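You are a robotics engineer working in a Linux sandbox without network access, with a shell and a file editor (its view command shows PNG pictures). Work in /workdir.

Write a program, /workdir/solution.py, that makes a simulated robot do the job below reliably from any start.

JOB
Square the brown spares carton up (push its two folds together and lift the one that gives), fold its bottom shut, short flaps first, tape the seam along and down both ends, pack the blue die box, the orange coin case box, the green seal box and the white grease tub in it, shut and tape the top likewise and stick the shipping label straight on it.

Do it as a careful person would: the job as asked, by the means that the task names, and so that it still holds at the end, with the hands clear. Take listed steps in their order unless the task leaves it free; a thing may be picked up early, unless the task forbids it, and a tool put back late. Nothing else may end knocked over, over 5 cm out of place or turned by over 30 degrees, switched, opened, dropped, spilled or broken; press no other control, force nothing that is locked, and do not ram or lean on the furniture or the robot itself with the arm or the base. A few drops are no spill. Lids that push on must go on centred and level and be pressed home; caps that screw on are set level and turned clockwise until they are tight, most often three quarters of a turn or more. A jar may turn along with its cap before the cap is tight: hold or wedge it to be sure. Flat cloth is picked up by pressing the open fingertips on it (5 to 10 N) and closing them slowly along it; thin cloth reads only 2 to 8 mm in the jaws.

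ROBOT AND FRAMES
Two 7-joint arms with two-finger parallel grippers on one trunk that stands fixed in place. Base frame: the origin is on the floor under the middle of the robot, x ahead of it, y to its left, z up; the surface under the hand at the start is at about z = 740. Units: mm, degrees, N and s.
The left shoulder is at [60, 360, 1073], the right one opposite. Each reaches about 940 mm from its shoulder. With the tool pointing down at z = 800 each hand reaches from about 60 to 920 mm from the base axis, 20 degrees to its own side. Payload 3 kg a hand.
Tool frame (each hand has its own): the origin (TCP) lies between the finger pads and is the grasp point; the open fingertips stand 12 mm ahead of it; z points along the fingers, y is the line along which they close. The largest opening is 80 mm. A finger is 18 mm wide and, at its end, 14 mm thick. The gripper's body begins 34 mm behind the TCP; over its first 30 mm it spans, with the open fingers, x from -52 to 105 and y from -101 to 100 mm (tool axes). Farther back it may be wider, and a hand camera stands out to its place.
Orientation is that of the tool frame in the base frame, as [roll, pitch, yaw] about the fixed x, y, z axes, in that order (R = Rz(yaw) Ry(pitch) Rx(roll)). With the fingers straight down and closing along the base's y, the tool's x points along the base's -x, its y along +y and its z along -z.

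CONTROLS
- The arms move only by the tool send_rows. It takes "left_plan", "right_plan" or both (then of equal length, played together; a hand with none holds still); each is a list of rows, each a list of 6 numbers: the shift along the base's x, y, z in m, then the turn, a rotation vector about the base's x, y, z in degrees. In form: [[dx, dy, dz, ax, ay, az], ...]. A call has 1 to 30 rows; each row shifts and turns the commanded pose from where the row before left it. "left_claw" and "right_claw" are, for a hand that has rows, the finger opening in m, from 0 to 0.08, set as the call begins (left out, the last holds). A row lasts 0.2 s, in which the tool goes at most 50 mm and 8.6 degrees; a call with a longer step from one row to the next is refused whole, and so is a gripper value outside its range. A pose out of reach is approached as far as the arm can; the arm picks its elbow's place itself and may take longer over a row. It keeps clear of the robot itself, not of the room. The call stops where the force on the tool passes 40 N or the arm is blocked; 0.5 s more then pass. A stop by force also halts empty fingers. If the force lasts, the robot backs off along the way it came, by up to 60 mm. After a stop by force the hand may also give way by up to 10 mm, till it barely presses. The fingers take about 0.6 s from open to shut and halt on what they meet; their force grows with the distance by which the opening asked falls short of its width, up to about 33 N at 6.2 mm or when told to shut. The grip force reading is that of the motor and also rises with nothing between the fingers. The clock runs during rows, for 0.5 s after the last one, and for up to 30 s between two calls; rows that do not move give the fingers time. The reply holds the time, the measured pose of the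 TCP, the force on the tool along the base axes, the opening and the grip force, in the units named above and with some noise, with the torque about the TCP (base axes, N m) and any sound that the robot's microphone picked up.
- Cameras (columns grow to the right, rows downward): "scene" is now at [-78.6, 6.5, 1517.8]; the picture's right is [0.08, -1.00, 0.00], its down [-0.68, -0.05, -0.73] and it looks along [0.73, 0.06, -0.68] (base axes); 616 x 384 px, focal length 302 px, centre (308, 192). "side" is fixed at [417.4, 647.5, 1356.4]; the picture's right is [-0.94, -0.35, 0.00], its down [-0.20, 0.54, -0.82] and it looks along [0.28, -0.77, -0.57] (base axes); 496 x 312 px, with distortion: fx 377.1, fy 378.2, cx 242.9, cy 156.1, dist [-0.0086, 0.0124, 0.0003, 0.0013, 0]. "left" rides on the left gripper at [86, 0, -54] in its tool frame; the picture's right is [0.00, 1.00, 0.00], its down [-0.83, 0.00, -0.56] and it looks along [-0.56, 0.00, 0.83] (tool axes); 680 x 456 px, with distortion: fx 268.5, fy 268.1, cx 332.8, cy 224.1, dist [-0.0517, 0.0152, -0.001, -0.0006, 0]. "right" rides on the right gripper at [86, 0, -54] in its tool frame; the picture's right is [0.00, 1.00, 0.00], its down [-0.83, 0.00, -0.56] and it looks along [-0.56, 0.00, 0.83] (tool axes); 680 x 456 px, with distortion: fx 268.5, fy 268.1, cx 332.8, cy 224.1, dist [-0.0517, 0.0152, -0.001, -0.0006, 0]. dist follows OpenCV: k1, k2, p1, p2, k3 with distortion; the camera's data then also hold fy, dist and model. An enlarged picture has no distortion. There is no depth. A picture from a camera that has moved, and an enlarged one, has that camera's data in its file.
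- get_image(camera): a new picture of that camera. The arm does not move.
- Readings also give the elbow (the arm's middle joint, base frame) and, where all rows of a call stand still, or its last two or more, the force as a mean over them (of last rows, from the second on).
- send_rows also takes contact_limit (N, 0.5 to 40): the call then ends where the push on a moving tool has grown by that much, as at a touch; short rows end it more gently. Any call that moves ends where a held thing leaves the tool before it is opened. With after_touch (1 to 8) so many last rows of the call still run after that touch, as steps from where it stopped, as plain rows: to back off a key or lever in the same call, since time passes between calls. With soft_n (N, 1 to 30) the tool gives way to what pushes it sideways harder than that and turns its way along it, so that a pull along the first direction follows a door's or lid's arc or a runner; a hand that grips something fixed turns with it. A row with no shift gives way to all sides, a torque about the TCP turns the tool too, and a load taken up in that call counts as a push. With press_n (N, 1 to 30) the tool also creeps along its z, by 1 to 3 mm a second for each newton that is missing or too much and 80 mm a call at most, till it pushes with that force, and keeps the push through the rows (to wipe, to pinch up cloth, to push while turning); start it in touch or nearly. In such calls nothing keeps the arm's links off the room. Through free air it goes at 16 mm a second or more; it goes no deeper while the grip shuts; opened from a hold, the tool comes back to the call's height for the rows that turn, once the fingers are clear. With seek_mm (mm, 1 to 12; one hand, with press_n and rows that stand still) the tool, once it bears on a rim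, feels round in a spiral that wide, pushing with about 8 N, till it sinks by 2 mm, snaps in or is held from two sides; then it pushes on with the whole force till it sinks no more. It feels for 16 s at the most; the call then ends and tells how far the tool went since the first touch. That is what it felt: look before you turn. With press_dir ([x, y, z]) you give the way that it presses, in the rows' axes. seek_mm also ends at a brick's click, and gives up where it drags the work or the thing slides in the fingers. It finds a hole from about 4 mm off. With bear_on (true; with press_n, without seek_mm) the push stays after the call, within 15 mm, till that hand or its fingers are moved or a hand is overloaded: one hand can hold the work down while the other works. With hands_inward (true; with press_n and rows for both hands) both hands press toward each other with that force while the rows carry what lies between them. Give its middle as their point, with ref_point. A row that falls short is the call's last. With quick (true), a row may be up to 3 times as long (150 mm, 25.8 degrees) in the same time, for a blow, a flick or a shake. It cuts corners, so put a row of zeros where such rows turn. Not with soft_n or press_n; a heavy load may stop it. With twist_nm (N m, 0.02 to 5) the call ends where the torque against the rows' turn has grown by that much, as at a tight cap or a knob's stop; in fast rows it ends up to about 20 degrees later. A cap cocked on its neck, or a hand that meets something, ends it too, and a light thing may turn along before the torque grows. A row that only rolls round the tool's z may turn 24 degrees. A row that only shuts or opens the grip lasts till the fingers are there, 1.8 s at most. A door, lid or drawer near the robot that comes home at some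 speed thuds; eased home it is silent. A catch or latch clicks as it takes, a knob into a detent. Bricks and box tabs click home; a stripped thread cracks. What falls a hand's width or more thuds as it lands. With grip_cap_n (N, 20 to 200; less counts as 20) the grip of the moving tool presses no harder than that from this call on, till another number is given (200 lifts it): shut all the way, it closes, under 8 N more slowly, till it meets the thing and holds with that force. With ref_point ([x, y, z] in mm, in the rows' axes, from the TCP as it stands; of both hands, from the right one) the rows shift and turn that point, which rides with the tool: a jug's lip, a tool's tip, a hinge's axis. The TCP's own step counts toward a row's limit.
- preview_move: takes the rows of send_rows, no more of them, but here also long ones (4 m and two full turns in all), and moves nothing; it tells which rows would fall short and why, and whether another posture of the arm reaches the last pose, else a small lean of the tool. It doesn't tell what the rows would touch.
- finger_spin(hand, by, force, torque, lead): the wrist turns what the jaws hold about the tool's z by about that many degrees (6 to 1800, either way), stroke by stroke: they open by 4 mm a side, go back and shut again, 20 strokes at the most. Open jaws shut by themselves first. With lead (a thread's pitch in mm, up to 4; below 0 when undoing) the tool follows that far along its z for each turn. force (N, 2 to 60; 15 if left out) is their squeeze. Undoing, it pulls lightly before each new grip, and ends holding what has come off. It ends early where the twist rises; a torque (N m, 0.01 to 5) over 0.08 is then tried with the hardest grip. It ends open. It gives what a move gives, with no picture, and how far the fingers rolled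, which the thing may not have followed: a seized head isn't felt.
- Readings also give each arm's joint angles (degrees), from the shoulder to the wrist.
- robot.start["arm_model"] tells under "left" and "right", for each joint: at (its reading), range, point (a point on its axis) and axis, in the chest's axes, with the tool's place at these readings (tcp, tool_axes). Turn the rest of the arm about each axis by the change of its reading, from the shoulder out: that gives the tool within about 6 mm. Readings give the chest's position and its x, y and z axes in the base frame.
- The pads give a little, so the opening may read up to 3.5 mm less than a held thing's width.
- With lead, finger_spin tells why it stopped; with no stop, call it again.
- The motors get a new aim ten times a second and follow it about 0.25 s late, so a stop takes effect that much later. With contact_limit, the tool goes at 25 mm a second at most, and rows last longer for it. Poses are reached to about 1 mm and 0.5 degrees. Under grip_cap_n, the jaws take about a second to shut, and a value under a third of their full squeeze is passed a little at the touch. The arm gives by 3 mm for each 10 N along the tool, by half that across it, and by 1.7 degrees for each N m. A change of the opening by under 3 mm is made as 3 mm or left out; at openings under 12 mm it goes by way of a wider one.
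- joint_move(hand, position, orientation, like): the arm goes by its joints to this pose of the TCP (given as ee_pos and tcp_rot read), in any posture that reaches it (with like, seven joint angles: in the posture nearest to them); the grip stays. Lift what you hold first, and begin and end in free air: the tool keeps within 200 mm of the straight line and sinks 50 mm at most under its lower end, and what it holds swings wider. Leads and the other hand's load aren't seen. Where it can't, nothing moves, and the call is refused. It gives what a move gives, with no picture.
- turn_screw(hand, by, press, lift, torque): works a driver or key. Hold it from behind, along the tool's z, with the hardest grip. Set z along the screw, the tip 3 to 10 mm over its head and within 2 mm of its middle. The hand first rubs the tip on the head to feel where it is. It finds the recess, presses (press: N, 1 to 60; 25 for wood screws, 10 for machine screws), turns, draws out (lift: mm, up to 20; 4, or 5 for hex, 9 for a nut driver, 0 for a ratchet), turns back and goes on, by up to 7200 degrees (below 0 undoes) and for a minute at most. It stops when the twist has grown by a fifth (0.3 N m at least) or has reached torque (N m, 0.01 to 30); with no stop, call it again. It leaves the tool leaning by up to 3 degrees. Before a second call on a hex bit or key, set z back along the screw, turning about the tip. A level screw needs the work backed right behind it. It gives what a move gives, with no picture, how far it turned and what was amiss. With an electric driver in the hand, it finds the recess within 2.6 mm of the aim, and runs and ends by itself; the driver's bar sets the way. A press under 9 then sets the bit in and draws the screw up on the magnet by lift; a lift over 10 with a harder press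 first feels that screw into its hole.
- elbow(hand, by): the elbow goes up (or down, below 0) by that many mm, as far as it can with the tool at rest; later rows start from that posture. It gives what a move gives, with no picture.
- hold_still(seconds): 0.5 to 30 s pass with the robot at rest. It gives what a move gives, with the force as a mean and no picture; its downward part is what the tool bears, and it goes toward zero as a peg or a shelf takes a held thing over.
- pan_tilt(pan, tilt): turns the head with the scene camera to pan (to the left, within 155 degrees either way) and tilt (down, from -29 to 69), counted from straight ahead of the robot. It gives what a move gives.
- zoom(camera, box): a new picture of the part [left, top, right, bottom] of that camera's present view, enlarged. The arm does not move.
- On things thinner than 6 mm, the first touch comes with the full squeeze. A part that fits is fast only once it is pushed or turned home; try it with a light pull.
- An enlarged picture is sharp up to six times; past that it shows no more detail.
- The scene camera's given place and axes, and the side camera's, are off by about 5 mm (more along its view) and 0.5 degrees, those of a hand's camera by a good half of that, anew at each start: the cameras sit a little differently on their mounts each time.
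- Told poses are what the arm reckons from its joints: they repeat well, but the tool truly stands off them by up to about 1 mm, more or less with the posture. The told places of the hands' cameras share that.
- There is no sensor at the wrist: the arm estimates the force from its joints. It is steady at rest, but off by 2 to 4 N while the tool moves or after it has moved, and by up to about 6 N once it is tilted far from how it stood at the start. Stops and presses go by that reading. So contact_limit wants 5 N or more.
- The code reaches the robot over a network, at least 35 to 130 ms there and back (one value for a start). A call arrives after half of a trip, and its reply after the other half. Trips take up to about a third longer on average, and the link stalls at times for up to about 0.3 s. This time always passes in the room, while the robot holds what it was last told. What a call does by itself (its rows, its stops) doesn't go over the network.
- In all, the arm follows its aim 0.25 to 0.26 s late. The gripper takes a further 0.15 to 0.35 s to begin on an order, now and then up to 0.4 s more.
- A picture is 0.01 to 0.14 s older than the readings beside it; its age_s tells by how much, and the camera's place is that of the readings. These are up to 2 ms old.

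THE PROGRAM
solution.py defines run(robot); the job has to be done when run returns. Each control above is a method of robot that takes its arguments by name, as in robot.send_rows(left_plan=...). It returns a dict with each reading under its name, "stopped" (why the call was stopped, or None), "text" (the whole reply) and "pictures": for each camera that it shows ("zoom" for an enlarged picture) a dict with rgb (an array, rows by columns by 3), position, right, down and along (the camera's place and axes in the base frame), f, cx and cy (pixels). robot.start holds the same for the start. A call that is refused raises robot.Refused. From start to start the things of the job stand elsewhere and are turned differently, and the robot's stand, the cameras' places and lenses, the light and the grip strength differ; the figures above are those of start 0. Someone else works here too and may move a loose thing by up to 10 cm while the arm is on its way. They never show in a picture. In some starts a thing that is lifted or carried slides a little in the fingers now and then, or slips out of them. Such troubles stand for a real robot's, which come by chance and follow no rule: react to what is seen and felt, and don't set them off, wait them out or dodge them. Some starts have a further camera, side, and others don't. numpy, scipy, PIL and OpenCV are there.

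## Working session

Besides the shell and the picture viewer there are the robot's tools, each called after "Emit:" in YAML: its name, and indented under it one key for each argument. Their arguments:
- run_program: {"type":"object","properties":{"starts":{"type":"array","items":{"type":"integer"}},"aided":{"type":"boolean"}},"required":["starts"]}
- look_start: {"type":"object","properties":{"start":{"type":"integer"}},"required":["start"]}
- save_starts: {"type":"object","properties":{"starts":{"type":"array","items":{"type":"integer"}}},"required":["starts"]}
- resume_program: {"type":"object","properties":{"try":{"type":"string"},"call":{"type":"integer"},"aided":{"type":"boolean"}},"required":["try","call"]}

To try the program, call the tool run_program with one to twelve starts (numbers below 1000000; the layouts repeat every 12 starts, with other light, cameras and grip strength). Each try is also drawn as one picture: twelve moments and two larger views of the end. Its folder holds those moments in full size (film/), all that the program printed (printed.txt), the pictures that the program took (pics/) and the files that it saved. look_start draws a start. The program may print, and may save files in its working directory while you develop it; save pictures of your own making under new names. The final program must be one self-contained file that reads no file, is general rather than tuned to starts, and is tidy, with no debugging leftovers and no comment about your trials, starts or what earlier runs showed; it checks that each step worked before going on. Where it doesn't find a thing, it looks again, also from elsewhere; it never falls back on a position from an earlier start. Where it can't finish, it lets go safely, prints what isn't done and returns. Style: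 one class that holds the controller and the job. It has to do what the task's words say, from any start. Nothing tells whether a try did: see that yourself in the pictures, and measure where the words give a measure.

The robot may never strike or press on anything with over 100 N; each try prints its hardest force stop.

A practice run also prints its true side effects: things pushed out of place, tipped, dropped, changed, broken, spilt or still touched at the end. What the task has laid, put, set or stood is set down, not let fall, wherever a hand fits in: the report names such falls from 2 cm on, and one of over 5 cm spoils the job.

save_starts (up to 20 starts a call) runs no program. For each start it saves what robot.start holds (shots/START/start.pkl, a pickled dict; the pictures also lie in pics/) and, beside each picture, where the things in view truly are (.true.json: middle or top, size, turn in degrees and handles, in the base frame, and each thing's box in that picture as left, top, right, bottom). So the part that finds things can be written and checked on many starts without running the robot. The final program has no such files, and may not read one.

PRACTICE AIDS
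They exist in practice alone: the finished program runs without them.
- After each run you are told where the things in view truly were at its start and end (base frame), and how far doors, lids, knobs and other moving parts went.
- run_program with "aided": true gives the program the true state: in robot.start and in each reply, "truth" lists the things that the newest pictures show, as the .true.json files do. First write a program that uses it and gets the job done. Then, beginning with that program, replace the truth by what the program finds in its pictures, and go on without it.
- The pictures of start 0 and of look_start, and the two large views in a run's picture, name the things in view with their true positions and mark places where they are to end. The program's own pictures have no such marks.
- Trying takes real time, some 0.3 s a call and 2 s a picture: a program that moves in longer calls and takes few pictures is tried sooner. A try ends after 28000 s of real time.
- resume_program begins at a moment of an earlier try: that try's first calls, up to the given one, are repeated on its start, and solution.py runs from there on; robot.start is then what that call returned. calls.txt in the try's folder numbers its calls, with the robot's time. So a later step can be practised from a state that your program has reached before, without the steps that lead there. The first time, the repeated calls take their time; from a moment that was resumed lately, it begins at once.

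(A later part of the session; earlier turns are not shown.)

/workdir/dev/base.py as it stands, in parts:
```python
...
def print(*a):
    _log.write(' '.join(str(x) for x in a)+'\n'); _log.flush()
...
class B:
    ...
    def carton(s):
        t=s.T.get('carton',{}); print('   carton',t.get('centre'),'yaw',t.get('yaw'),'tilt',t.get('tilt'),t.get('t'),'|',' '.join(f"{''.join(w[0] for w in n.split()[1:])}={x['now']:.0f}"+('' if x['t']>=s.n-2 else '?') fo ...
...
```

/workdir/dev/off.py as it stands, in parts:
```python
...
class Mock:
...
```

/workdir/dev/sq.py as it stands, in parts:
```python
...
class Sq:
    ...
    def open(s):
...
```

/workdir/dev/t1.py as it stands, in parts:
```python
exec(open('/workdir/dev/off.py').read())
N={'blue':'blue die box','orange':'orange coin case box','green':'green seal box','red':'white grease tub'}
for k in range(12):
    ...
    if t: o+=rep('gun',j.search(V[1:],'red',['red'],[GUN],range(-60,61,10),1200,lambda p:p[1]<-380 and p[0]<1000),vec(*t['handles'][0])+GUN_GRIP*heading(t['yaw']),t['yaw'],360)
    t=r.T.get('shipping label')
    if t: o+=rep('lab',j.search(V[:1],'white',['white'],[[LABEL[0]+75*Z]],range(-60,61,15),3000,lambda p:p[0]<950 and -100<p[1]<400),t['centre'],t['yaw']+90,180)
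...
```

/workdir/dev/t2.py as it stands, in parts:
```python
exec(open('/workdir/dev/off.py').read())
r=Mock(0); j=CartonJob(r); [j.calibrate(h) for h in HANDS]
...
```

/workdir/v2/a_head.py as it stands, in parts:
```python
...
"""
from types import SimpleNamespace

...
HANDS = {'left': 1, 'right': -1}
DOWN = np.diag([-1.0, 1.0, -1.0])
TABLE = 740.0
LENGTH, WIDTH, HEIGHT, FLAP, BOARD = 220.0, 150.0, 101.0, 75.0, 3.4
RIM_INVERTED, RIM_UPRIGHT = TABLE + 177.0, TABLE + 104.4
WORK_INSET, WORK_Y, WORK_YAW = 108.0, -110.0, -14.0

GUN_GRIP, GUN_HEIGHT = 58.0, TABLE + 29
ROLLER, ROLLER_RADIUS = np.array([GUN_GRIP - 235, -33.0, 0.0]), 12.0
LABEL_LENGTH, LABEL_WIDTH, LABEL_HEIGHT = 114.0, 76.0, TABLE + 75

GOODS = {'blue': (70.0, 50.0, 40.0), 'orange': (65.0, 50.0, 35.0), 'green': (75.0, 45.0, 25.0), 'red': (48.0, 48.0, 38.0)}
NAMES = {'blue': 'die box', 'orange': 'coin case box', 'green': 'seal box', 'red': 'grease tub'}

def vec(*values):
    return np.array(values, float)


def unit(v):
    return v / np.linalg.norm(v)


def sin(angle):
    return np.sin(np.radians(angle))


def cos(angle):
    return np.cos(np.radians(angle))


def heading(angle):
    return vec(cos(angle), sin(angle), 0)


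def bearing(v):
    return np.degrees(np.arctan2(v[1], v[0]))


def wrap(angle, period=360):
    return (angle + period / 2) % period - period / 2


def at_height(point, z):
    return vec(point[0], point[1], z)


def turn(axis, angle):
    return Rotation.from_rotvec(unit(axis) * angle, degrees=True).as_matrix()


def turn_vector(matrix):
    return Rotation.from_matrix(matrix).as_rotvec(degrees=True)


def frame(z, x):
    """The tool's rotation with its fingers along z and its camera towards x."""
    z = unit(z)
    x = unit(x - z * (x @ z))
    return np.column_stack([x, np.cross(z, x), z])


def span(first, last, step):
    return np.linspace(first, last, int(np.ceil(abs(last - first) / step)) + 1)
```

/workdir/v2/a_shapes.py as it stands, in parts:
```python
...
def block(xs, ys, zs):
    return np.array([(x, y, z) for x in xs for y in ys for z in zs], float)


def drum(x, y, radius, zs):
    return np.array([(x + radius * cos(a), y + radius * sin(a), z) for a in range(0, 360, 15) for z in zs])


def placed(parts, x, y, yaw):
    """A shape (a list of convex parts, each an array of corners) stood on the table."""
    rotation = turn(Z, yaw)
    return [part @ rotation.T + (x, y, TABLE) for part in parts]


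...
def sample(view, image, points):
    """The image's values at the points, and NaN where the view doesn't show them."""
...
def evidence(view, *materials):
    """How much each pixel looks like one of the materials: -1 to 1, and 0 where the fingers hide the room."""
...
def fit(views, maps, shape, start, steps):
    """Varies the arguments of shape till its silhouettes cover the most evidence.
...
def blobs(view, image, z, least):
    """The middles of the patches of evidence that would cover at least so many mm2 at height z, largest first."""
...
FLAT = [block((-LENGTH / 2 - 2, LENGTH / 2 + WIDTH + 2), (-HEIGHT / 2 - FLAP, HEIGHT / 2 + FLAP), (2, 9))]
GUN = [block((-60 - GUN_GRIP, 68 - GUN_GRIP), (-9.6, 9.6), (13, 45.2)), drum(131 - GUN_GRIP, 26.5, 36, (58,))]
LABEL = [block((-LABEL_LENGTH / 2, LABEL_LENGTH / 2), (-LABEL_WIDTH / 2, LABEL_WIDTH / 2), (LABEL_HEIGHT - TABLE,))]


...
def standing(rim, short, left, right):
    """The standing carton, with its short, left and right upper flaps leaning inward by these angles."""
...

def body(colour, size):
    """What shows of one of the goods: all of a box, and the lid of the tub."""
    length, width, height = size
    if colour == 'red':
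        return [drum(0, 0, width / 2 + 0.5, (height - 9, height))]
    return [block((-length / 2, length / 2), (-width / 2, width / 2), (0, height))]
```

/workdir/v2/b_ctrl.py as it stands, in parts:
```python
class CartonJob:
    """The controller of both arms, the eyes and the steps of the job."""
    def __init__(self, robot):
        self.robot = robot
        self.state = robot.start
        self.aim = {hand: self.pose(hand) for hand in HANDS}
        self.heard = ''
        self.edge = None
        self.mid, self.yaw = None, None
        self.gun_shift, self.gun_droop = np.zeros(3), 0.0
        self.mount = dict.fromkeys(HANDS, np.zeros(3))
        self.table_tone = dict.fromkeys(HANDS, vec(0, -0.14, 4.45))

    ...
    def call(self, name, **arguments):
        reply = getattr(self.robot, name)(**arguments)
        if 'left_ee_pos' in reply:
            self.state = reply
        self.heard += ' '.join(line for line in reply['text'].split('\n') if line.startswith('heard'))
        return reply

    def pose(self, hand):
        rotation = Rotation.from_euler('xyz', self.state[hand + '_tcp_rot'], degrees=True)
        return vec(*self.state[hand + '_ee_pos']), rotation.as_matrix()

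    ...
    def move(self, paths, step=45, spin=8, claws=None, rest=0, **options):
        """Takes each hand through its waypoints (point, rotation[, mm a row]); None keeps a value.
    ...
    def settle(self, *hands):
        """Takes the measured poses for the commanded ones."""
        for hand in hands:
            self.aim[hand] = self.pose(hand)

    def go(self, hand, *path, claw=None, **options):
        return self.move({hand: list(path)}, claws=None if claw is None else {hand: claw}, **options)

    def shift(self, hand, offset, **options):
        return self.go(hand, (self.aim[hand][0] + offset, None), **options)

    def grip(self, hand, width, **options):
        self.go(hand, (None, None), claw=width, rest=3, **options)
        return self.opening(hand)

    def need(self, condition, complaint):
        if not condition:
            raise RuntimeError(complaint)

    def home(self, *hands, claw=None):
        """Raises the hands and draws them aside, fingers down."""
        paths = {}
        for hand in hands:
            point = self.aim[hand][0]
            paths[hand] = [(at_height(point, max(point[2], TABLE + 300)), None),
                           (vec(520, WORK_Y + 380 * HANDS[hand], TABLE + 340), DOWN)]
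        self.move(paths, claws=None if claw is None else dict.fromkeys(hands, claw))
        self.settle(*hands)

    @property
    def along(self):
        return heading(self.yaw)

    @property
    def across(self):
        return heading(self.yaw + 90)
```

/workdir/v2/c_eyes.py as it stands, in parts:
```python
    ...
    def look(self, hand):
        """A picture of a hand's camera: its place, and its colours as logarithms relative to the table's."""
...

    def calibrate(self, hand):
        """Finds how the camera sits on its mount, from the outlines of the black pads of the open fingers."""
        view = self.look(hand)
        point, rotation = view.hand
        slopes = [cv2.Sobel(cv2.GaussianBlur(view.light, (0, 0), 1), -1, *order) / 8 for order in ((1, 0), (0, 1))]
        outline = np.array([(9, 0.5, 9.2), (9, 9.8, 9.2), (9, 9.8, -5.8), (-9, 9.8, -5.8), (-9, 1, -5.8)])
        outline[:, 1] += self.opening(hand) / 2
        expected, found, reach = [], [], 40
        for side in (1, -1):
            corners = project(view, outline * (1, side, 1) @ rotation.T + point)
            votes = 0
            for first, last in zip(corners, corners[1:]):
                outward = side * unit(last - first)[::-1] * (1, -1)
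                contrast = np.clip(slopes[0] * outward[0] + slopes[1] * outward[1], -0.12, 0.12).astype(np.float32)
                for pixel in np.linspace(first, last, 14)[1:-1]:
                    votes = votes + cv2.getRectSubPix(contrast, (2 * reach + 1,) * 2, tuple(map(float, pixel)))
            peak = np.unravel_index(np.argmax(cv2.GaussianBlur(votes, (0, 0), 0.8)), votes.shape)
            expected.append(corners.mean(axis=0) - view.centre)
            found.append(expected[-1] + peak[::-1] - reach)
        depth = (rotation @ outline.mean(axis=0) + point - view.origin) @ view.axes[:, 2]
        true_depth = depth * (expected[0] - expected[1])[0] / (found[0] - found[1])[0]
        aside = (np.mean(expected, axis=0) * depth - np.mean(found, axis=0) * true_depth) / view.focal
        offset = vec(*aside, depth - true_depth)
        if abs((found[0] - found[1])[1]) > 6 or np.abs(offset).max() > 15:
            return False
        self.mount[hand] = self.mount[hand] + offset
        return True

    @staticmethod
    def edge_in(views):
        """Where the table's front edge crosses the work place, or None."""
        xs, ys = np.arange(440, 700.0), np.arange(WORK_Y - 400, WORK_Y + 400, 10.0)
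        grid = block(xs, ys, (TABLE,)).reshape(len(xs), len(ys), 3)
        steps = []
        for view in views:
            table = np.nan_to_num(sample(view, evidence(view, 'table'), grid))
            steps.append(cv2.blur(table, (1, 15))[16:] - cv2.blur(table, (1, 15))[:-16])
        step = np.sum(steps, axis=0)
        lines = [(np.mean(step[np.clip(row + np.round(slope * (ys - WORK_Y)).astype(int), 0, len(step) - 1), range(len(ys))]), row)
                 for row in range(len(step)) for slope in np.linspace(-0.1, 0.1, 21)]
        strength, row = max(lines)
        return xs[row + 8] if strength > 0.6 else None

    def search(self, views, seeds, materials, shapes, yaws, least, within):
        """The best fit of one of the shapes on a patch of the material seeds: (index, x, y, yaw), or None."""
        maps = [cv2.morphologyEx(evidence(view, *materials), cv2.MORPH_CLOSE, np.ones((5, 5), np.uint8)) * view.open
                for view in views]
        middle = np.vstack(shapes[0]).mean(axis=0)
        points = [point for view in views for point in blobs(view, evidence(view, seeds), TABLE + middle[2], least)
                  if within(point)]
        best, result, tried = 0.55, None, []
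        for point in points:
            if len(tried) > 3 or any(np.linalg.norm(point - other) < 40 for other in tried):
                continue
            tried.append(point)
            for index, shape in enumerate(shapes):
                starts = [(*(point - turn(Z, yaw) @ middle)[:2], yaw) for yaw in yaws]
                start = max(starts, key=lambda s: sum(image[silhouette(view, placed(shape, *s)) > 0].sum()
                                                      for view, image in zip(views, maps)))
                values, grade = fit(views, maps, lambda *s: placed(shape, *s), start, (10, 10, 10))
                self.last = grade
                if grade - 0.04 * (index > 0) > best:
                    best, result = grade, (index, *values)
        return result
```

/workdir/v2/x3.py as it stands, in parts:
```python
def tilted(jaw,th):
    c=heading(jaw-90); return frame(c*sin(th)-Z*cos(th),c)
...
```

```bash
cd /workdir/v2; cat >> c_eyes.py <<'E'

    def find(self, what, hand, spots, finder):
        """Looks down from each of the spots in turn (None: from where the hand is) till finder has a result."""
        for spot in spots:
            if spot is not None:
                self.swing(hand, spot, 180, claw=80)
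            result = finder(self.look(hand))
            if result is not None:
                return result
        raise RuntimeError(f'cannot find the {what}')

    def survey(self):
        """Calibrates the hands' cameras and finds the table's edge, the label, the carton and the goods."""
        spots = {hand: [vec(650 + dx, WORK_Y + 280 * side + dy, TABLE + 320 + dz)
                        for dx, dy, dz in ((0, 0, 0), (60, -90 * side, -20), (-50, 70 * side, 30), (70, 90 * side, -40))]
                 for hand, side in HANDS.items()}
        self.move({hand: [(at_height(self.aim[hand][0], TABLE + 320), None), (spots[hand][0], DOWN)] for hand in HANDS},
                  claws=dict.fromkeys(HANDS, 80), rest=2)
        for hand in HANDS:
            spots[hand][0] = None
            self.find('pads of the fingers', hand, spots[hand], lambda view: self.calibrate(hand, view))
        self.edge = self.find('edge of the table', 'right', spots['right'], self.edge_in)
        self.see_flat(spots['right'])
        self.label = self.find('label', 'left', spots['left'], self.label_in)
        self.overview = self.look('left')
        for colour in GOODS:
            self.see_goods(colour, spots['left'])

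    def on_table(self, point):
        return self.edge - 10 < point[0] < self.edge + 420

    def see_flat(self, spots):
        def finder(view):
            return self.search([view], 'card', ['card'], [FLAT], range(-150, -29, 10), 20000, self.on_table, 0.85)

        _, x, y, self.yaw = self.find('flat carton', 'right', spots, finder)
        self.mid = vec(x, y, TABLE)

    def label_in(self, view):
        """The point on the label's middle line where its stiff end begins, and the way that it points."""
        found = self.search([view], 'white', ['white'], [LABEL], range(-60, 61, 15), 3000,
                            lambda point: self.on_table(point) and -200 < point[1] < 450, 0.8)
        if found:
            way = heading(wrap(found[3], 180))
            return vec(*found[1:3], LABEL_HEIGHT) - LABEL_FOLD * way, way

    def watch(self, height):
        """Takes both hands to either side of the carton, above height, and returns their views."""
        self.home(*HANDS, claw=80, then={hand: at_height(self.mid + vec(-20, 185 * side, 0), height + 85)
                                         for hand, side in HANDS.items()})
        return [self.look(hand) for hand in HANDS]

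    def see_carton(self, views, shape, extras=(), steps=()):
        """Fits shape(*extras) to the card in the views; on success moves mid and yaw and returns the extras."""
        maps = [evidence(view, 'card') for view in views]
        for dx, dy, turned in ((0, 0, 0), (0, 70, 25), (0, -70, -25), (70, 0, -25), (-70, 0, 25), (0, 0, 60), (0, 0, -60)):
            start = self.mid[0] + dx, self.mid[1] + dy, self.yaw + turned, *extras
            values, grade = fit(views, maps, lambda x, y, yaw, *more: placed(shape(*more), x, y, yaw), start, (12, 12, 5, *steps))
            self.last = grade
            if grade > 0.8:
                self.mid, self.yaw = vec(*values[:2], TABLE), self.yaw + wrap(values[2] - self.yaw, 180)
                return list(values[3:])
        return None

    def see_standing(self, rim, short=0, long=0):
        """Measures the standing carton and returns the angles of its long flaps; it must be as expected."""
        for lift in (0, 70):
            views = self.watch(rim + FLAP * cos(short if abs(long) > 45 else 0) + lift)
            if long == 90:
                angles = self.see_carton(views, lambda: standing(rim, 90, 90, 90))
            else:
                angles = self.see_carton(views, lambda left, right: standing(rim, short, left, right), (long, long), (8, 8))
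            if angles is not None:
                return angles
        raise RuntimeError('the carton does not stand as it should')

    def handle_in_hand(self):
        """How far the gun has pivoted and slid along the fingers, from the width of its handle row by row."""
        view = self.look('right')
        point, rotation = view.hand
        slope = np.gradient(cv2.GaussianBlur(view.rgb[..., 0] - view.rgb[..., 1], (0, 0), 1), axis=1)
        red, points = evidence(view, 'red') > 0, []
        for row in range(10, 280, 4):
            columns = np.flatnonzero(red[row, 170:500]) + 170
            if len(columns) < 30 or columns[-1] - columns[0] > len(columns) + 6:
                continue
            windows = [(np.arange(column - 4, column + 5), sign) for column, sign in ((columns[0], 1), (columns[-1], -1))]
            first, last = (np.average(window, weights=np.maximum(sign * slope[row, window], 1e-3) ** 2) for window, sign in windows)
            ray = view.axes @ np.append((vec((first + last) / 2, row) - view.centre) / view.focal, 1)
            points.append((view.origin + ray * HANDLE_WIDTH * view.focal[0] / (last - first) - point) @ rotation)
        self.need(len(points) > 15, 'the gun is not in the hand')
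        x, _, z = np.transpose(points)
        keep = np.ones(len(x), bool)
        for _ in range(3):
            line = np.polyfit(x[keep], z[keep], 1)
            errors = np.abs(z - np.polyval(line, x))
            keep = errors <= np.percentile(errors, 75)
        self.gun_droop, self.gun_shift[2] = -np.degrees(np.arctan(line[0])) - 0.5, line[1] + 11.5
E
python3 - <<'E'
s=open('c_eyes.py').read()
s=s.replace('''    def calibrate(self, hand):
        """Finds how the camera sits on its mount, from the outlines of the black pads of the open fingers."""
        view = self.look(hand)
''','''    def calibrate(self, hand, view):
        """Finds how the camera sits on its mount, from the outlines of the black pads of the open fingers."""
''')
s=s.replace('''            return False
        self.mount[hand] = self.mount[hand] + offset
        return True
''','''            return None
        self.mount[hand] = offset
        return offset
''')
i=s.index("    @staticmethod\n    def edge_in"); j=s.index("    def search")
s=s[:i]+'''    @staticmethod
    def edge_in(view):
        """Where the table's front edge passes the work place, or None."""
        xs, ys = np.arange(440, 700.0), np.arange(WORK_Y - 500, WORK_Y + 200, 10.0)
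        grid = block(xs, ys, (TABLE,)).reshape(len(xs), len(ys), 3)
        table = cv2.blur(np.nan_to_num(sample(view, evidence(view, 'table'), grid)), (1, 15))
        step = table[16:] - table[:-16]

        def strength(row, slope):
            rows = np.clip(row + np.round(slope * (ys - WORK_Y)).astype(int), 0, len(step) - 1)
            return step[rows, range(len(ys))].mean()

        best, row = max((strength(row, slope), row) for row in range(len(step)) for slope in np.linspace(-0.1, 0.1, 21))
        return xs[row + 8] if best > 0.6 else None

'''+s[j:]
s=s.replace("def search(self, views, seeds, materials, shapes, yaws, least, within):","def search(self, views, seeds, materials, shapes, yaws, least, within, best=0.6):").replace("best, result, tried = 0.55, None, []","result, tried = None, []")
open('c_eyes.py','w').write(s)

s=open('a_head.py').read()
s=s.replace("WORK_INSET, WORK_Y, WORK_YAW = 108.0,","WORK_INSET, WORK_Y, WORK_YAW = 98.0,")
s=s.replace("GUN_GRIP, GUN_HEIGHT = 58.0, TABLE + 29","GUN_GRIP, GUN_HEIGHT, HANDLE_WIDTH = 58.0, TABLE + 29, 22.0")
s=s.replace("LABEL_LENGTH, LABEL_WIDTH, LABEL_HEIGHT = 114.0, 76.0, TABLE + 75","LABEL_LENGTH, LABEL_WIDTH, LABEL_HEIGHT, LABEL_FOLD = 114.0, 76.0, TABLE + 75, 19.0")
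s=s.replace('''

def vec(*values):''','''PARKING = {'green': 540, 'red': 470, 'blue': 400, 'orange': 330}
# In packing order: jaws on the long side, the hand's tilt, the place to the left of the seam, how far from the
# middle and how far below the top it is gripped, and what it lies on. All stay clear of the short flaps' sweep.
PACKING = {'blue': (True, 25, -45, 0, 4, None), 'orange': (False, 18, 22, 20, 2, None),
           'green': (False, 15, 26, 24, 8, 'orange'), 'red': (False, 15, -44, 0, 20, 'blue')}


def vec(*values):''',1)
s=s.replace('''def span(''','''def tilted(camera, tilt):
    """Fingers down and tilted towards the camera's side, which faces the heading camera."""
    return frame(heading(camera) * sin(tilt) - Z * cos(tilt), heading(camera))


def span(''')
open('a_head.py','w').write(s)

s=open('b_ctrl.py').read()
if s.startswith('class'): s='\n\n'+s
i=s.index("    def home("); j=s.index("    @property")
s=s[:i]+'''    def camera_heading(self, hand):
        """Where the camera's side faces, counted on past a full turn as the last joint is."""
        point, rotation = self.aim[hand]
        rough = 180 + bearing(point - SHOULDERS[hand]) + HANDS[hand] * self.state[hand + '_joint angles'][6]
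        return rough + wrap(bearing(rotation[:, 0]) - rough)

    def swing(self, hand, point, camera, tilt=0, **options):
        """Takes a hand that points roughly down to point, turning it the way round that its wrist allows."""
        start, rotation = self.aim[hand]
        first, lean = self.camera_heading(hand), np.degrees(np.arcsin(rotation[2, 0]))
        shares = np.linspace(0, 1, 2 + int(abs(camera - first) / 45))[1:]
        path = [(start + (point - start) * s, tilted(first + (camera - first) * s, lean + (tilt - lean) * s)) for s in shares]
        return self.go(hand, *path, rest=2, **options)

    @staticmethod
    def reaches(hand, point, camera, tilt):
        """Whether the arm can hold this pose, with its last joint and its stretch within their limits."""
        fingers = tilted(camera, tilt)[:, 2]
        flange = point - 207 * fingers - SHOULDERS[hand]
        wrist = flange - 88 * unit(flange - fingers * (flange @ fingers))
        roll = HANDS[hand] * (camera - 180 - bearing(flange))
        return np.linalg.norm(wrist) < 706 and -195 < roll < 114

    def home(self, *hands, claw=None, then=None):
        """Raises the hands and draws them aside, fingers down and elbows up; then takes them to these points."""
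        places = {hand: vec(520, WORK_Y + 380 * HANDS[hand], TABLE + 340) for hand in hands}
        claws = None if claw is None else dict.fromkeys(hands, claw)
        upright = all(np.abs(turn_vector(self.aim[hand][1] @ DOWN.T)).max() < 30 for hand in hands)
        paths = {hand: [(at_height(self.aim[hand][0], max(self.aim[hand][0][2], TABLE + 300)), None)] for hand in hands}
        if not (upright and then):
            self.move({hand: paths[hand] + [(places[hand], DOWN)] for hand in hands}, claws=claws)
            for hand in hands:
                joints = self.state[hand + '_joint angles']
                if np.abs(np.subtract(joints, POSTURE)).max() > 60:
                    self.call('joint_move', hand=hand, position=list(places[hand]), orientation=[180, 0, 180], like=POSTURE)
            self.settle(*hands)
            paths = {hand: [] for hand in hands}
        if then:
            self.move({hand: paths[hand] + [(at_height(then[hand], max(then[hand][2], TABLE + 300)), DOWN), (then[hand], None)]
                       for hand in hands}, claws=claws, rest=2)

'''+s[j:]
s=s.replace("        self.mount = dict","        self.goods, self.label, self.overview = {}, None, None\n        self.mount = dict")
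open('b_ctrl.py','w').write(s)
s=open('a_head.py').read()
s=s.replace("DOWN = np.diag","SHOULDERS = {hand: np.array([60.0, 360.0 * side, 1073.0]) for hand, side in HANDS.items()}\nPOSTURE = [5, -12, -3, 132, 0, 61, 0]\nDOWN = np.diag")
open('a_head.py','w').write(s)
E
cat >> a_shapes.py <<'E'


def cloud(xs, ys, zs):
    """Points about 10 mm apart that fill a block."""
    return block(*(span(*limits, 10) for limits in (xs, ys, zs)))


HAND = np.vstack([cloud((-24, 24), (-101, 101), (-94, -34)), cloud((-52, 52), (-45, 45), (-200, -50)),
                  cloud((24, 106), (-22, 22), (-76, -36))])


def fingers(opening):
    """Points that fill both fingers, in the tool's axes."""
    points = cloud((-9, 9), (opening / 2, opening / 2 + 14), (-34, 12))
    points[:, 1] += np.interp(points[:, 2], [-34, -8], [12, 0])
    return np.vstack([points, points * (1, -1, 1)])


def hits(points, things, margin):
    """Whether any of the points lies within margin of one of the things that stand on the table."""
    for thing in things:
        local = (points - thing.point) @ turn(Z, thing.yaw)
        if (np.abs(local) < np.multiply(thing.size, (0.5, 0.5, 1)) + margin).all(axis=1).any():
            return True
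    return False
E
cat > f_goods.py <<'E'

    # ------------------------------------------------------------------ goods

    def goods_in(self, view, colour, within):
        """One of the goods on the table: its point, yaw and size as it lies, or None."""
        length, width, height = GOODS[colour]
        sizes = [(length, width, height), (length, height, width), (width, height, length)]
        yaws = range(-90, 90, 15)
        if colour == 'red':
            found = self.search([view], colour, [colour], [LID], [0], 500, within, 0.78)
            if not found:
                sizes = sizes[:2]
                found = self.search([view], colour, [colour, 'white'], TUBS, range(-180, 180, 20), 100, within, 0.5)
        else:
            found = self.search([view], colour, [colour, 'white'], [box(size) for size in sizes], yaws, 400, within)
        if found:
            index, x, y, yaw = found
            return SimpleNamespace(point=vec(x, y, TABLE), yaw=yaw, size=sizes[index], flat=index == 0,
                                   round=colour == 'red' and index == 0)

    def see_goods(self, colour, spots=None, hand='left'):
        """Finds one of the goods, near where it was last if it has been seen before."""
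        last = self.goods.get(colour)

        def within(point):
            near = np.linalg.norm((point - last.point)[:2]) < 260 if last else -300 < point[1] < 420
            return self.on_table(point) and near

        if spots is None:
            above = vec(min(last.point[0] - 30, 690), last.point[1], TABLE + 230)
            spots = [None, above, above + vec(-50, 80, 60), above + vec(10, -80, 60)]
        self.goods[colour] = self.find(NAMES[colour], hand, spots, lambda view: self.goods_in(view, colour, within))
        return self.goods[colour]

    def obstacles(self, but=None):
        """The feeder, the leaflet, the carton and the other goods, as blocks on the table."""
        fold, way = self.label
        things = [SimpleNamespace(point=at_height(fold + 34 * way, TABLE), yaw=bearing(way), size=(146, 122, 76)),
                  SimpleNamespace(point=vec(self.edge + 520, -180, TABLE), yaw=0, size=(200, 600, 270))]
        if self.carton_block:
            offset, size = self.carton_block
            things.append(SimpleNamespace(point=self.mid + offset * self.along, yaw=self.yaw, size=size))
        return things + [thing for colour, thing in self.goods.items() if colour != but]

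    def has_room(self, colour, point, camera, tilt, opening=80):
        rotation = tilted(camera, tilt)
        points = np.vstack([HAND, fingers(opening)]) @ rotation.T + point
        return not hits(points, self.obstacles(colour), 4) and points[:, 2].min() > TABLE + 1

    def pick(self, hand, colour, plan):
        """Looks from above, takes one of the goods by the grasp that plan makes of it, and returns that grasp.

        Returns None, with the hand empty and raised, if there is no grasp or it has failed.
        """
        for _ in range(4):
            grasp = plan(self.goods[colour])
            if grasp is None:
                return None
            above = grasp.point + 85 * Z
            if np.linalg.norm(above - self.aim[hand][0]) < 8 and abs(wrap(grasp.camera - self.camera_heading(hand))) < 8:
                break
            self.rise(hand, TABLE + 150)
            self.swing(hand, at_height(above, max(above[2], TABLE + 150)), grasp.camera, grasp.tilt, claw=80)
            self.go(hand, (above, None), rest=2)
            self.see_goods(colour, hand=hand)
        else:
            return None
        self.go(hand, (grasp.point + 42 * Z, tilted(grasp.camera, grasp.tilt), 20), claw=grasp.opening)
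        self.go(hand, (grasp.point, None, 5), contact_limit=12, rest=1)
        if np.linalg.norm(self.pose(hand)[0] - grasp.point) < 6 and abs(self.grip(hand, 0, grip_cap_n=200) - grasp.width) < 5:
            self.load = hand, colour
            return grasp
        self.grip(hand, 80)
        self.rise(hand, TABLE + 150)
        self.see_goods(colour, hand=hand)
        return None

    def rise(self, hand, z):
        point = self.aim[hand][0]
        return point[2] >= z or self.go(hand, (point + min(20, z - point[2]) * Z, None, 10), (at_height(point, z), None))

    def lower(self, hand, point, opening):
        """Lowers what the hand holds till it rests, at point or up to 22 mm above it, and lets go."""
        self.go(hand, (point + 24 * Z, None, 15))
        self.go(hand, (point - 4 * Z, None, 3), contact_limit=7, rest=1)
        self.grip(hand, opening)
        self.load = None

    def lost(self, hand, colour):
        """Whether what the hand held has slipped out; if so, it is taken to lie below the hand."""
        if self.opening(hand) > 20 and not self.dropped:
            return False
        self.load, self.dropped = None, False
        self.goods[colour].point = at_height(self.pose(hand)[0], TABLE)
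        self.grip(hand, 80)
        return True

    def free_places(self, colour, wish):
        """Places on the bare table with room for one of the goods, nearest to wish first."""
        bare = evidence(self.overview, 'table')
        others = self.obstacles(colour)
        places = block(self.edge + vec(85, 60, 120, 160), np.arange(60, 620, 10), (TABLE,))
        for place in sorted(places, key=lambda p: np.linalg.norm((p - wish) * (1.5, 1, 0))):
            area = cloud((-42, 42), (-38, 38), (1, 1)) + place
            clutter = place[1] > 380 and np.mean(sample(self.overview, bare, area) < 0) > 0.3
            if (wish[1] < PARKING_FROM or place[1] >= PARKING_FROM) and not clutter and not hits(area, others, 0):
                yield place

    def parking_grasp(self, hand, colour, thing, wish):
        """The easiest way for a hand to take one of the goods and to stand it near wish, turned for packing."""
        length, width, height = thing.size
        square = WORK_YAW - 90 if not PACKING[colour][0] else WORK_YAW
        if thing.round:
            grips = [(0, camera, width, 180) for camera in range(-60, 300, 15)]
        else:
            grips = [(abs(skew) + 25 * (side % 2), thing.yaw + 90 * side + skew, thing.size[1 - side % 2], square + 90 * side)
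                     for side in range(-3, 6) for skew in (0, -18, 18) if side % 2 == 0 or length < 72 and not skew]
        options = [(cost + 1.2 * tilt + 0.15 * abs(camera - 190), camera, tilt, across, ending)
                   for cost, camera, across, ending in grips for tilt in (0, 15, 30, 45)]
        places = list(itertools.islice(self.free_places(colour, wish), 40))[::4]
        for _, camera, tilt, across, ending in sorted(options):
            point = thing.point + max(height - 16, 17.5 + 3 * (tilt > 0)) * Z
            opening = min(80, across + 26)
            if not (self.reaches(hand, point, camera, tilt) and self.has_room(colour, point, camera, tilt, opening)):
                continue
            endings = [camera, 180, 90, 0] if thing.round else sorted(ending + 180 * np.arange(-3, 4), key=lambda e: abs(e - camera))
            for place, end in itertools.product(places, endings):
                goal = at_height(place, point[2])
                if self.reaches(hand, goal, end, tilt) and self.has_room(colour, goal, end, tilt, min(80, across + 14)):
                    return SimpleNamespace(point=point, camera=camera, tilt=tilt, width=across, opening=opening, goal=goal, end=end)
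        return None

    def carry_height(self, colour, grasp):
        """The least lift at which the hand and its load pass over everything on the way."""
        load = cloud((-45, 45), (-45, 45), (0, 0))
        for lift in (30, 58, 95):
            for share in np.linspace(0, 1, 14):
                point = grasp.point + (grasp.goal - grasp.point) * share + lift * Z
                camera = grasp.camera + (grasp.end - grasp.camera) * share
                points = np.vstack([HAND @ tilted(camera, grasp.tilt).T + point, load + at_height(point, TABLE + lift - 8)])
                if hits(points, self.obstacles(colour), 6):
                    break
            else:
                break
        return lift

    def shift_goods(self, hand, colour, wish):
        """Stands one of the goods near wish; returns False if this hand has no way to take it."""
        def plan(thing):
            return self.parking_grasp(hand, colour, thing, wish)

        if plan(self.goods[colour]) is None:
            return False
        grasp = self.pick(hand, colour, plan)
        if grasp:
            lift = self.carry_height(colour, grasp) * Z
            if self.rise(hand, (grasp.point + lift)[2]) or not self.dropped:
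                self.swing(hand, grasp.goal + lift, grasp.end, grasp.tilt, step=35)
            if not self.lost(hand, colour):
                self.lower(hand, grasp.goal, min(80, grasp.width + 14))
                self.goods[colour].point = at_height(grasp.goal, TABLE)
            self.go(hand, (self.aim[hand][0] + 30 * Z, None, 15), (at_height(self.aim[hand][0], TABLE + 150), None), rest=2)
            self.see_goods(colour, hand=hand)
        return True

    def clear_goods(self):
        """Stands the goods in a row on the left, out of the way of the hands that work on the carton."""
        for _ in range(14):
            waiting = sorted((colour for colour, thing in self.goods.items() if thing.point[1] < PARKING_FROM - 15),
                             key=lambda colour: -self.goods[colour].point[1])
            if not waiting:
                return self.swing('left', vec(560, 300, TABLE + 300), 180)
            if any(self.shift_goods('left', colour, vec(self.edge + 85, PARKING[colour], TABLE)) for colour in waiting):
                continue
            self.swing('left', vec(560, 420, TABLE + 300), 180)
            self.need(any(self.shift_goods('right', colour, vec(self.edge + 85, 90, TABLE)) for colour in waiting),
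                      'neither hand can take the ' + NAMES[waiting[0]])
            self.swing('right', vec(600, -400, TABLE + 300), 180)
        raise RuntimeError('the goods cannot be moved aside')

    def packing_grasp(self, colour, thing):
        """The grasp that packing needs, with the camera on the right, or None if the thing does not allow it."""
        long_side, tilt, _, off, depth, _ = PACKING[colour]
        ideal = 270 + WORK_YAW
        camera = ideal if thing.round else ideal + wrap(thing.yaw + 90 * long_side - ideal, 180)
        point = thing.point + (thing.size[2] - depth) * Z + off * heading(camera)
        if thing.size[2] < 52 and self.reaches('left', point, camera, tilt) and self.has_room(colour, point, camera, tilt):
            return SimpleNamespace(point=point, camera=camera, tilt=tilt, width=thing.size[0 if long_side else 1], opening=80)

    def in_carton(self, view, colour):
        """Where one of the goods lies in the carton (along the seam, to the left of it), or None."""
        base = self.packed_height.get(PACKING[colour][5], 0)
        z = FLOOR + base + GOODS[colour][2]
        for point in blobs(view, evidence(view, colour), z, 250):
            u, v = (point - self.mid) @ self.along, (point - self.mid) @ self.across
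            if abs(u) < LENGTH / 2 + 20 and abs(v) < WIDTH / 2 + 25:
                return u, v
        return None

    def pack_one(self, colour):
        """Lays one of the goods in its place in the carton; returns whether it is seen to be in there."""
        _, tilt, slot, off, depth, below = PACKING[colour]
        if self.packing_grasp(colour, self.goods[colour]) is None:
            self.need(self.shift_goods('left', colour, vec(self.edge + 85, 400, TABLE)), 'cannot take the ' + NAMES[colour])
            return False
        grasp = self.pick('left', colour, lambda thing: self.packing_grasp(colour, thing))
        if grasp is None:
            return False
        height = self.goods[colour].size[2]
        goal = at_height(self.mid + (slot - off) * self.across, FLOOR + self.packed_height.get(below, 0) + height - depth)
        level = RIM_UPRIGHT + FLAP + 30
        rotation = tilted(270 + self.yaw, tilt)
        self.go('left', (grasp.point + 20 * Z, None, 10), (grasp.point + 65 * Z, None),
                (at_height(self.mid + 230 * self.across, level), rotation), (at_height(goal, level), None), step=35, rest=1)
        if not self.lost('left', colour):
            self.go('left', (at_height(goal, level - 35), None, 15))
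            self.go('left', (goal + 24 * Z, None, 5), contact_limit=9)
            if not self.lost('left', colour):
                self.lower('left', goal, min(80, grasp.width + 14))
            self.go('left', (at_height(self.aim['left'][0], level - 40), None, 12))
        self.go('left', (at_height(self.aim['left'][0], level + 40), None))
        self.go('left', (at_height(self.mid + 25 * self.across, level + 40), rotation), claw=80, rest=2)
        if self.in_carton(self.look('left'), colour) is None:
            self.see_goods(colour)
            return False
        self.packed_height[colour] = height
        del self.goods[colour]
        return True

    def pack(self):
        for colour in PACKING:
            for _ in range(6):
                if self.pack_one(colour):
                    break
            else:
                raise RuntimeError(f'the {NAMES[colour]} does not get into the carton')
            self.shift('left', 330 * self.across)
E
python3 - <<'E'
s=open('a_shapes.py').read()
i=s.index("def body("); j=s.index("def cloud")
s=s[:i]+'''def box(size):
    length, width, height = size
    return [block((-length / 2, length / 2), (-width / 2, width / 2), (0, height))]


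'''+s[j:]
s=s.replace("\nLABEL = [","\nLID = [drum(0, 0, 24.5, (29, 38))]\nTUBS = [[drum(0, 0, 24, (0, 38))], [drum(0, 0, 24, (-19, 19)) @ turn(X, 90) + 24 * Z]]\nLABEL = [")
open('a_shapes.py','w').write(s)
s=open('a_head.py').read()
s=s.replace("from types import","import itertools\nfrom types import")
s=s.replace("PARKING = {'green': 540, 'red': 470, 'blue': 400, 'orange': 330}","PARKING, PARKING_FROM = {'green': 560, 'red': 480, 'blue': 400, 'orange': 320}, 320")
s=s.replace("RIM_INVERTED, RIM_UPRIGHT = TABLE + 177.0, TABLE + 104.4","RIM_INVERTED, RIM_UPRIGHT, FLOOR = TABLE + 177.0, TABLE + 104.4, TABLE + 3.4")
open('a_head.py','w').write(s)
s=open('b_ctrl.py').read()
s=s.replace("        self.mount = dict","        self.carton_block, self.packed_height = None, {}\n        self.load, self.dropped = None, False\n        self.mount = dict")
s=s.replace("        return reply\n","        self.dropped = self.dropped or 'held thing left' in reply['text']\n        return reply\n",1)
open('b_ctrl.py','w').write(s)
E
cat > /workdir/dev/t3.py <<'E'
exec(open('/workdir/dev/off.py').read())
N={'blue':'blue die box','orange':'orange coin case box','green':'green seal box','red':'white grease tub'}
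for k in range(12):
    r=Mock(k); j=CartonJob(r); j.calibrate('left',j.look('left')); j.calibrate('right',j.look('right')); j.edge=j.edge_in(j.look('right')); j.overview=j.look('left'); t0=time.time()
    t=r.T['shipping label']; w=heading(t['yaw']+90); j.label=vec(*t['centre'])-19*w,w
    f=j.search([j.look('right')],'card',['card'],[FLAT],range(-150,-29,10),20000,j.on_table,.6); j.mid=vec(f[1],f[2],740); j.yaw=f[3]; j.carton_block=75,(376,252,12)
    for c in GOODS:
        t=r.T.get(N[c])
        if t: j.goods[c]=SimpleNamespace(point=at_height(t['centre'],740),yaw=wrap(t['yaw'],180),size=GOODS[c],flat=True,round=c=='red')
    o=f"{k} edge {j.edge} "
    for _ in range(8):
        W=sorted((c for c,t in j.goods.items() if t.point[1]<305),key=lambda c:-j.goods[c].point[1]); g=None
        for h in HANDS:
            for c in W:
                g=j.parking_grasp(h,c,j.goods[c],vec(j.edge+85,PARKING[c] if h=='left' else 90,740))
                if g: break
            if g: break
        if not g: break
        o+=f"| {h[0]}:{c[0]} {g.point[:2].astype(int)} c{g.camera:.0f} t{g.tilt} w{g.width:.0f}>{g.goal[:2].astype(int)} c{g.end:.0f} h{j.carry_height(c,g)} "
        T=j.goods[c]; T.point=at_height(g.goal,740); T.yaw=WORK_YAW-90*(not PACKING[c][0])
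    j.carton_block=None; P=[]
    for c in PACKING:
        if c in j.goods: P.append(j.packing_grasp(c,j.goods[c]) is not None); del j.goods[c]
    print(o,'LEFT' if W else '',W,P,'%.1fs'%(time.time()-t0))
E
cd /workdir; python3 dev/t3.py
```

```text
0 edge 551.0 | l:r [645 223] c195 t0 w48>[636 480] c195 h30 | l:b [618 131] c107 t0 w50>[636 400] c166 h30 | l:g [724 100] c157 t0 w45>[636 560] c76 h58 | l:o [624  32] c139 t0 w50>[636 320] c76 h58   [] [True, True, True, True] 0.5s
1 edge 584.0 | l:o [800 133] c7 t30 w50>[669 320] c76 h95 | l:g [689  45] c238 t0 w45>[669 560] c256 h58 | l:b [766 -56] c-21 t15 w70>[669 400] c76 h58 | r:r [ 849 -109] c75 t45 w48>[704  70] c90 h95 | l:r [704  70] c195 t0 w48>[669 480] c90 h58   [] [True, True, True, True] 0.6s
2 edge 545.0 | l:o [741 237] c103 t0 w50>[630 320] c76 h30 | l:b [649 120] c111 t0 w50>[605 400] c166 h58 | l:r [729  45] c195 t0 w48>[630 480] c195 h58 | l:g [744 -63] c-34 t15 w45>[630 560] c76 h58   [] [True, True, True, True] 0.4s
3 edge 541.0 | l:g [591 237] c278 t0 w45>[626 560] c256 h30 | l:o [763 204] c168 t0 w50>[626 320] c256 h30 | l:b [672  71] c262 t0 w50>[601 400] c166 h58 | l:r [649 -78] c195 t0 w48>[626 480] c90 h58   [] [True, True, True, True] 0.4s
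4 edge 535.0 | l:o [739 206] c153 t0 w50>[620 320] c76 h30 | l:g [602 131] c256 t0 w45>[620 560] c256 h58 | l:b [602 -34] c94 t0 w50>[595 400] c166 h58  LEFT ['red'] [True, True, True, False] 0.5s
5 edge 542.0 | l:o [785 179] c224 t0 w50>[627 320] c256 h30 | l:g [742  63] c106 t0 w45>[627 560] c76 h58 | l:b [637 -22] c210 t0 w50>[602 400] c166 h58 | l:r [761 -83] c15 t30 w48>[662 480] c180 h95   [] [True, True, True, True] 0.5s
6 edge 542.0 | l:g [618 190] c196 t0 w45>[627 560] c256 h30 | l:b [631  43] c98 t0 w50>[627 400] c166 h30  LEFT ['orange', 'red'] [True, False, True, False] 0.6s
7 edge 546.0 | l:g [721 201] c268 t0 w45>[631 560] c256 h30 | l:o [638  75] c190 t0 w50>[631 320] c256 h30 | l:r [757  55] c15 t30 w48>[631 480] c90 h95 | l:b [628 -48] c146 t0 w50>[666 400] c166 h58   [] [True, True, True, True] 0.5s
8 edge 546.0 | l:o [696 220] c128 t0 w50>[631 320] c76 h30 | l:g [714  88] c169 t0 w45>[631 560] c256 h58 | l:b [684 -40] c199 t0 w50>[606 400] c166 h58  LEFT ['red'] [True, True, True, False] 0.4s
9 edge 543.0 | l:g [621 201] c269 t0 w45>[628 560] c256 h30 | l:o [723 165] c104 t0 w50>[628 320] c76 h30 | l:b [634  34] c90 t0 w50>[603 400] c166 h58 | l:r [714   0] c210 t0 w48>[628 480] c90 h58   [] [True, True, True, True] 0.4s
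10 edge 546.0 | l:o [689 180] c169 t0 w50>[631 320] c256 h30 | l:b [727  30] c180 t0 w70>[631 400] c256 h58  LEFT ['green', 'red'] [True, True, False, False] 0.4s
11 edge 543.0 | l:b [618 262] c217 t0 w50>[628 400] c166 h30 | l:o [718 218] c106 t0 w50>[628 320] c76 h58 | l:r [720  54] c195 t0 w48>[628 480] c195 h58 | l:g [616  46] c121 t0 w45>[628 560] c76 h58   [] [True, True, True, True] 0.4s
```

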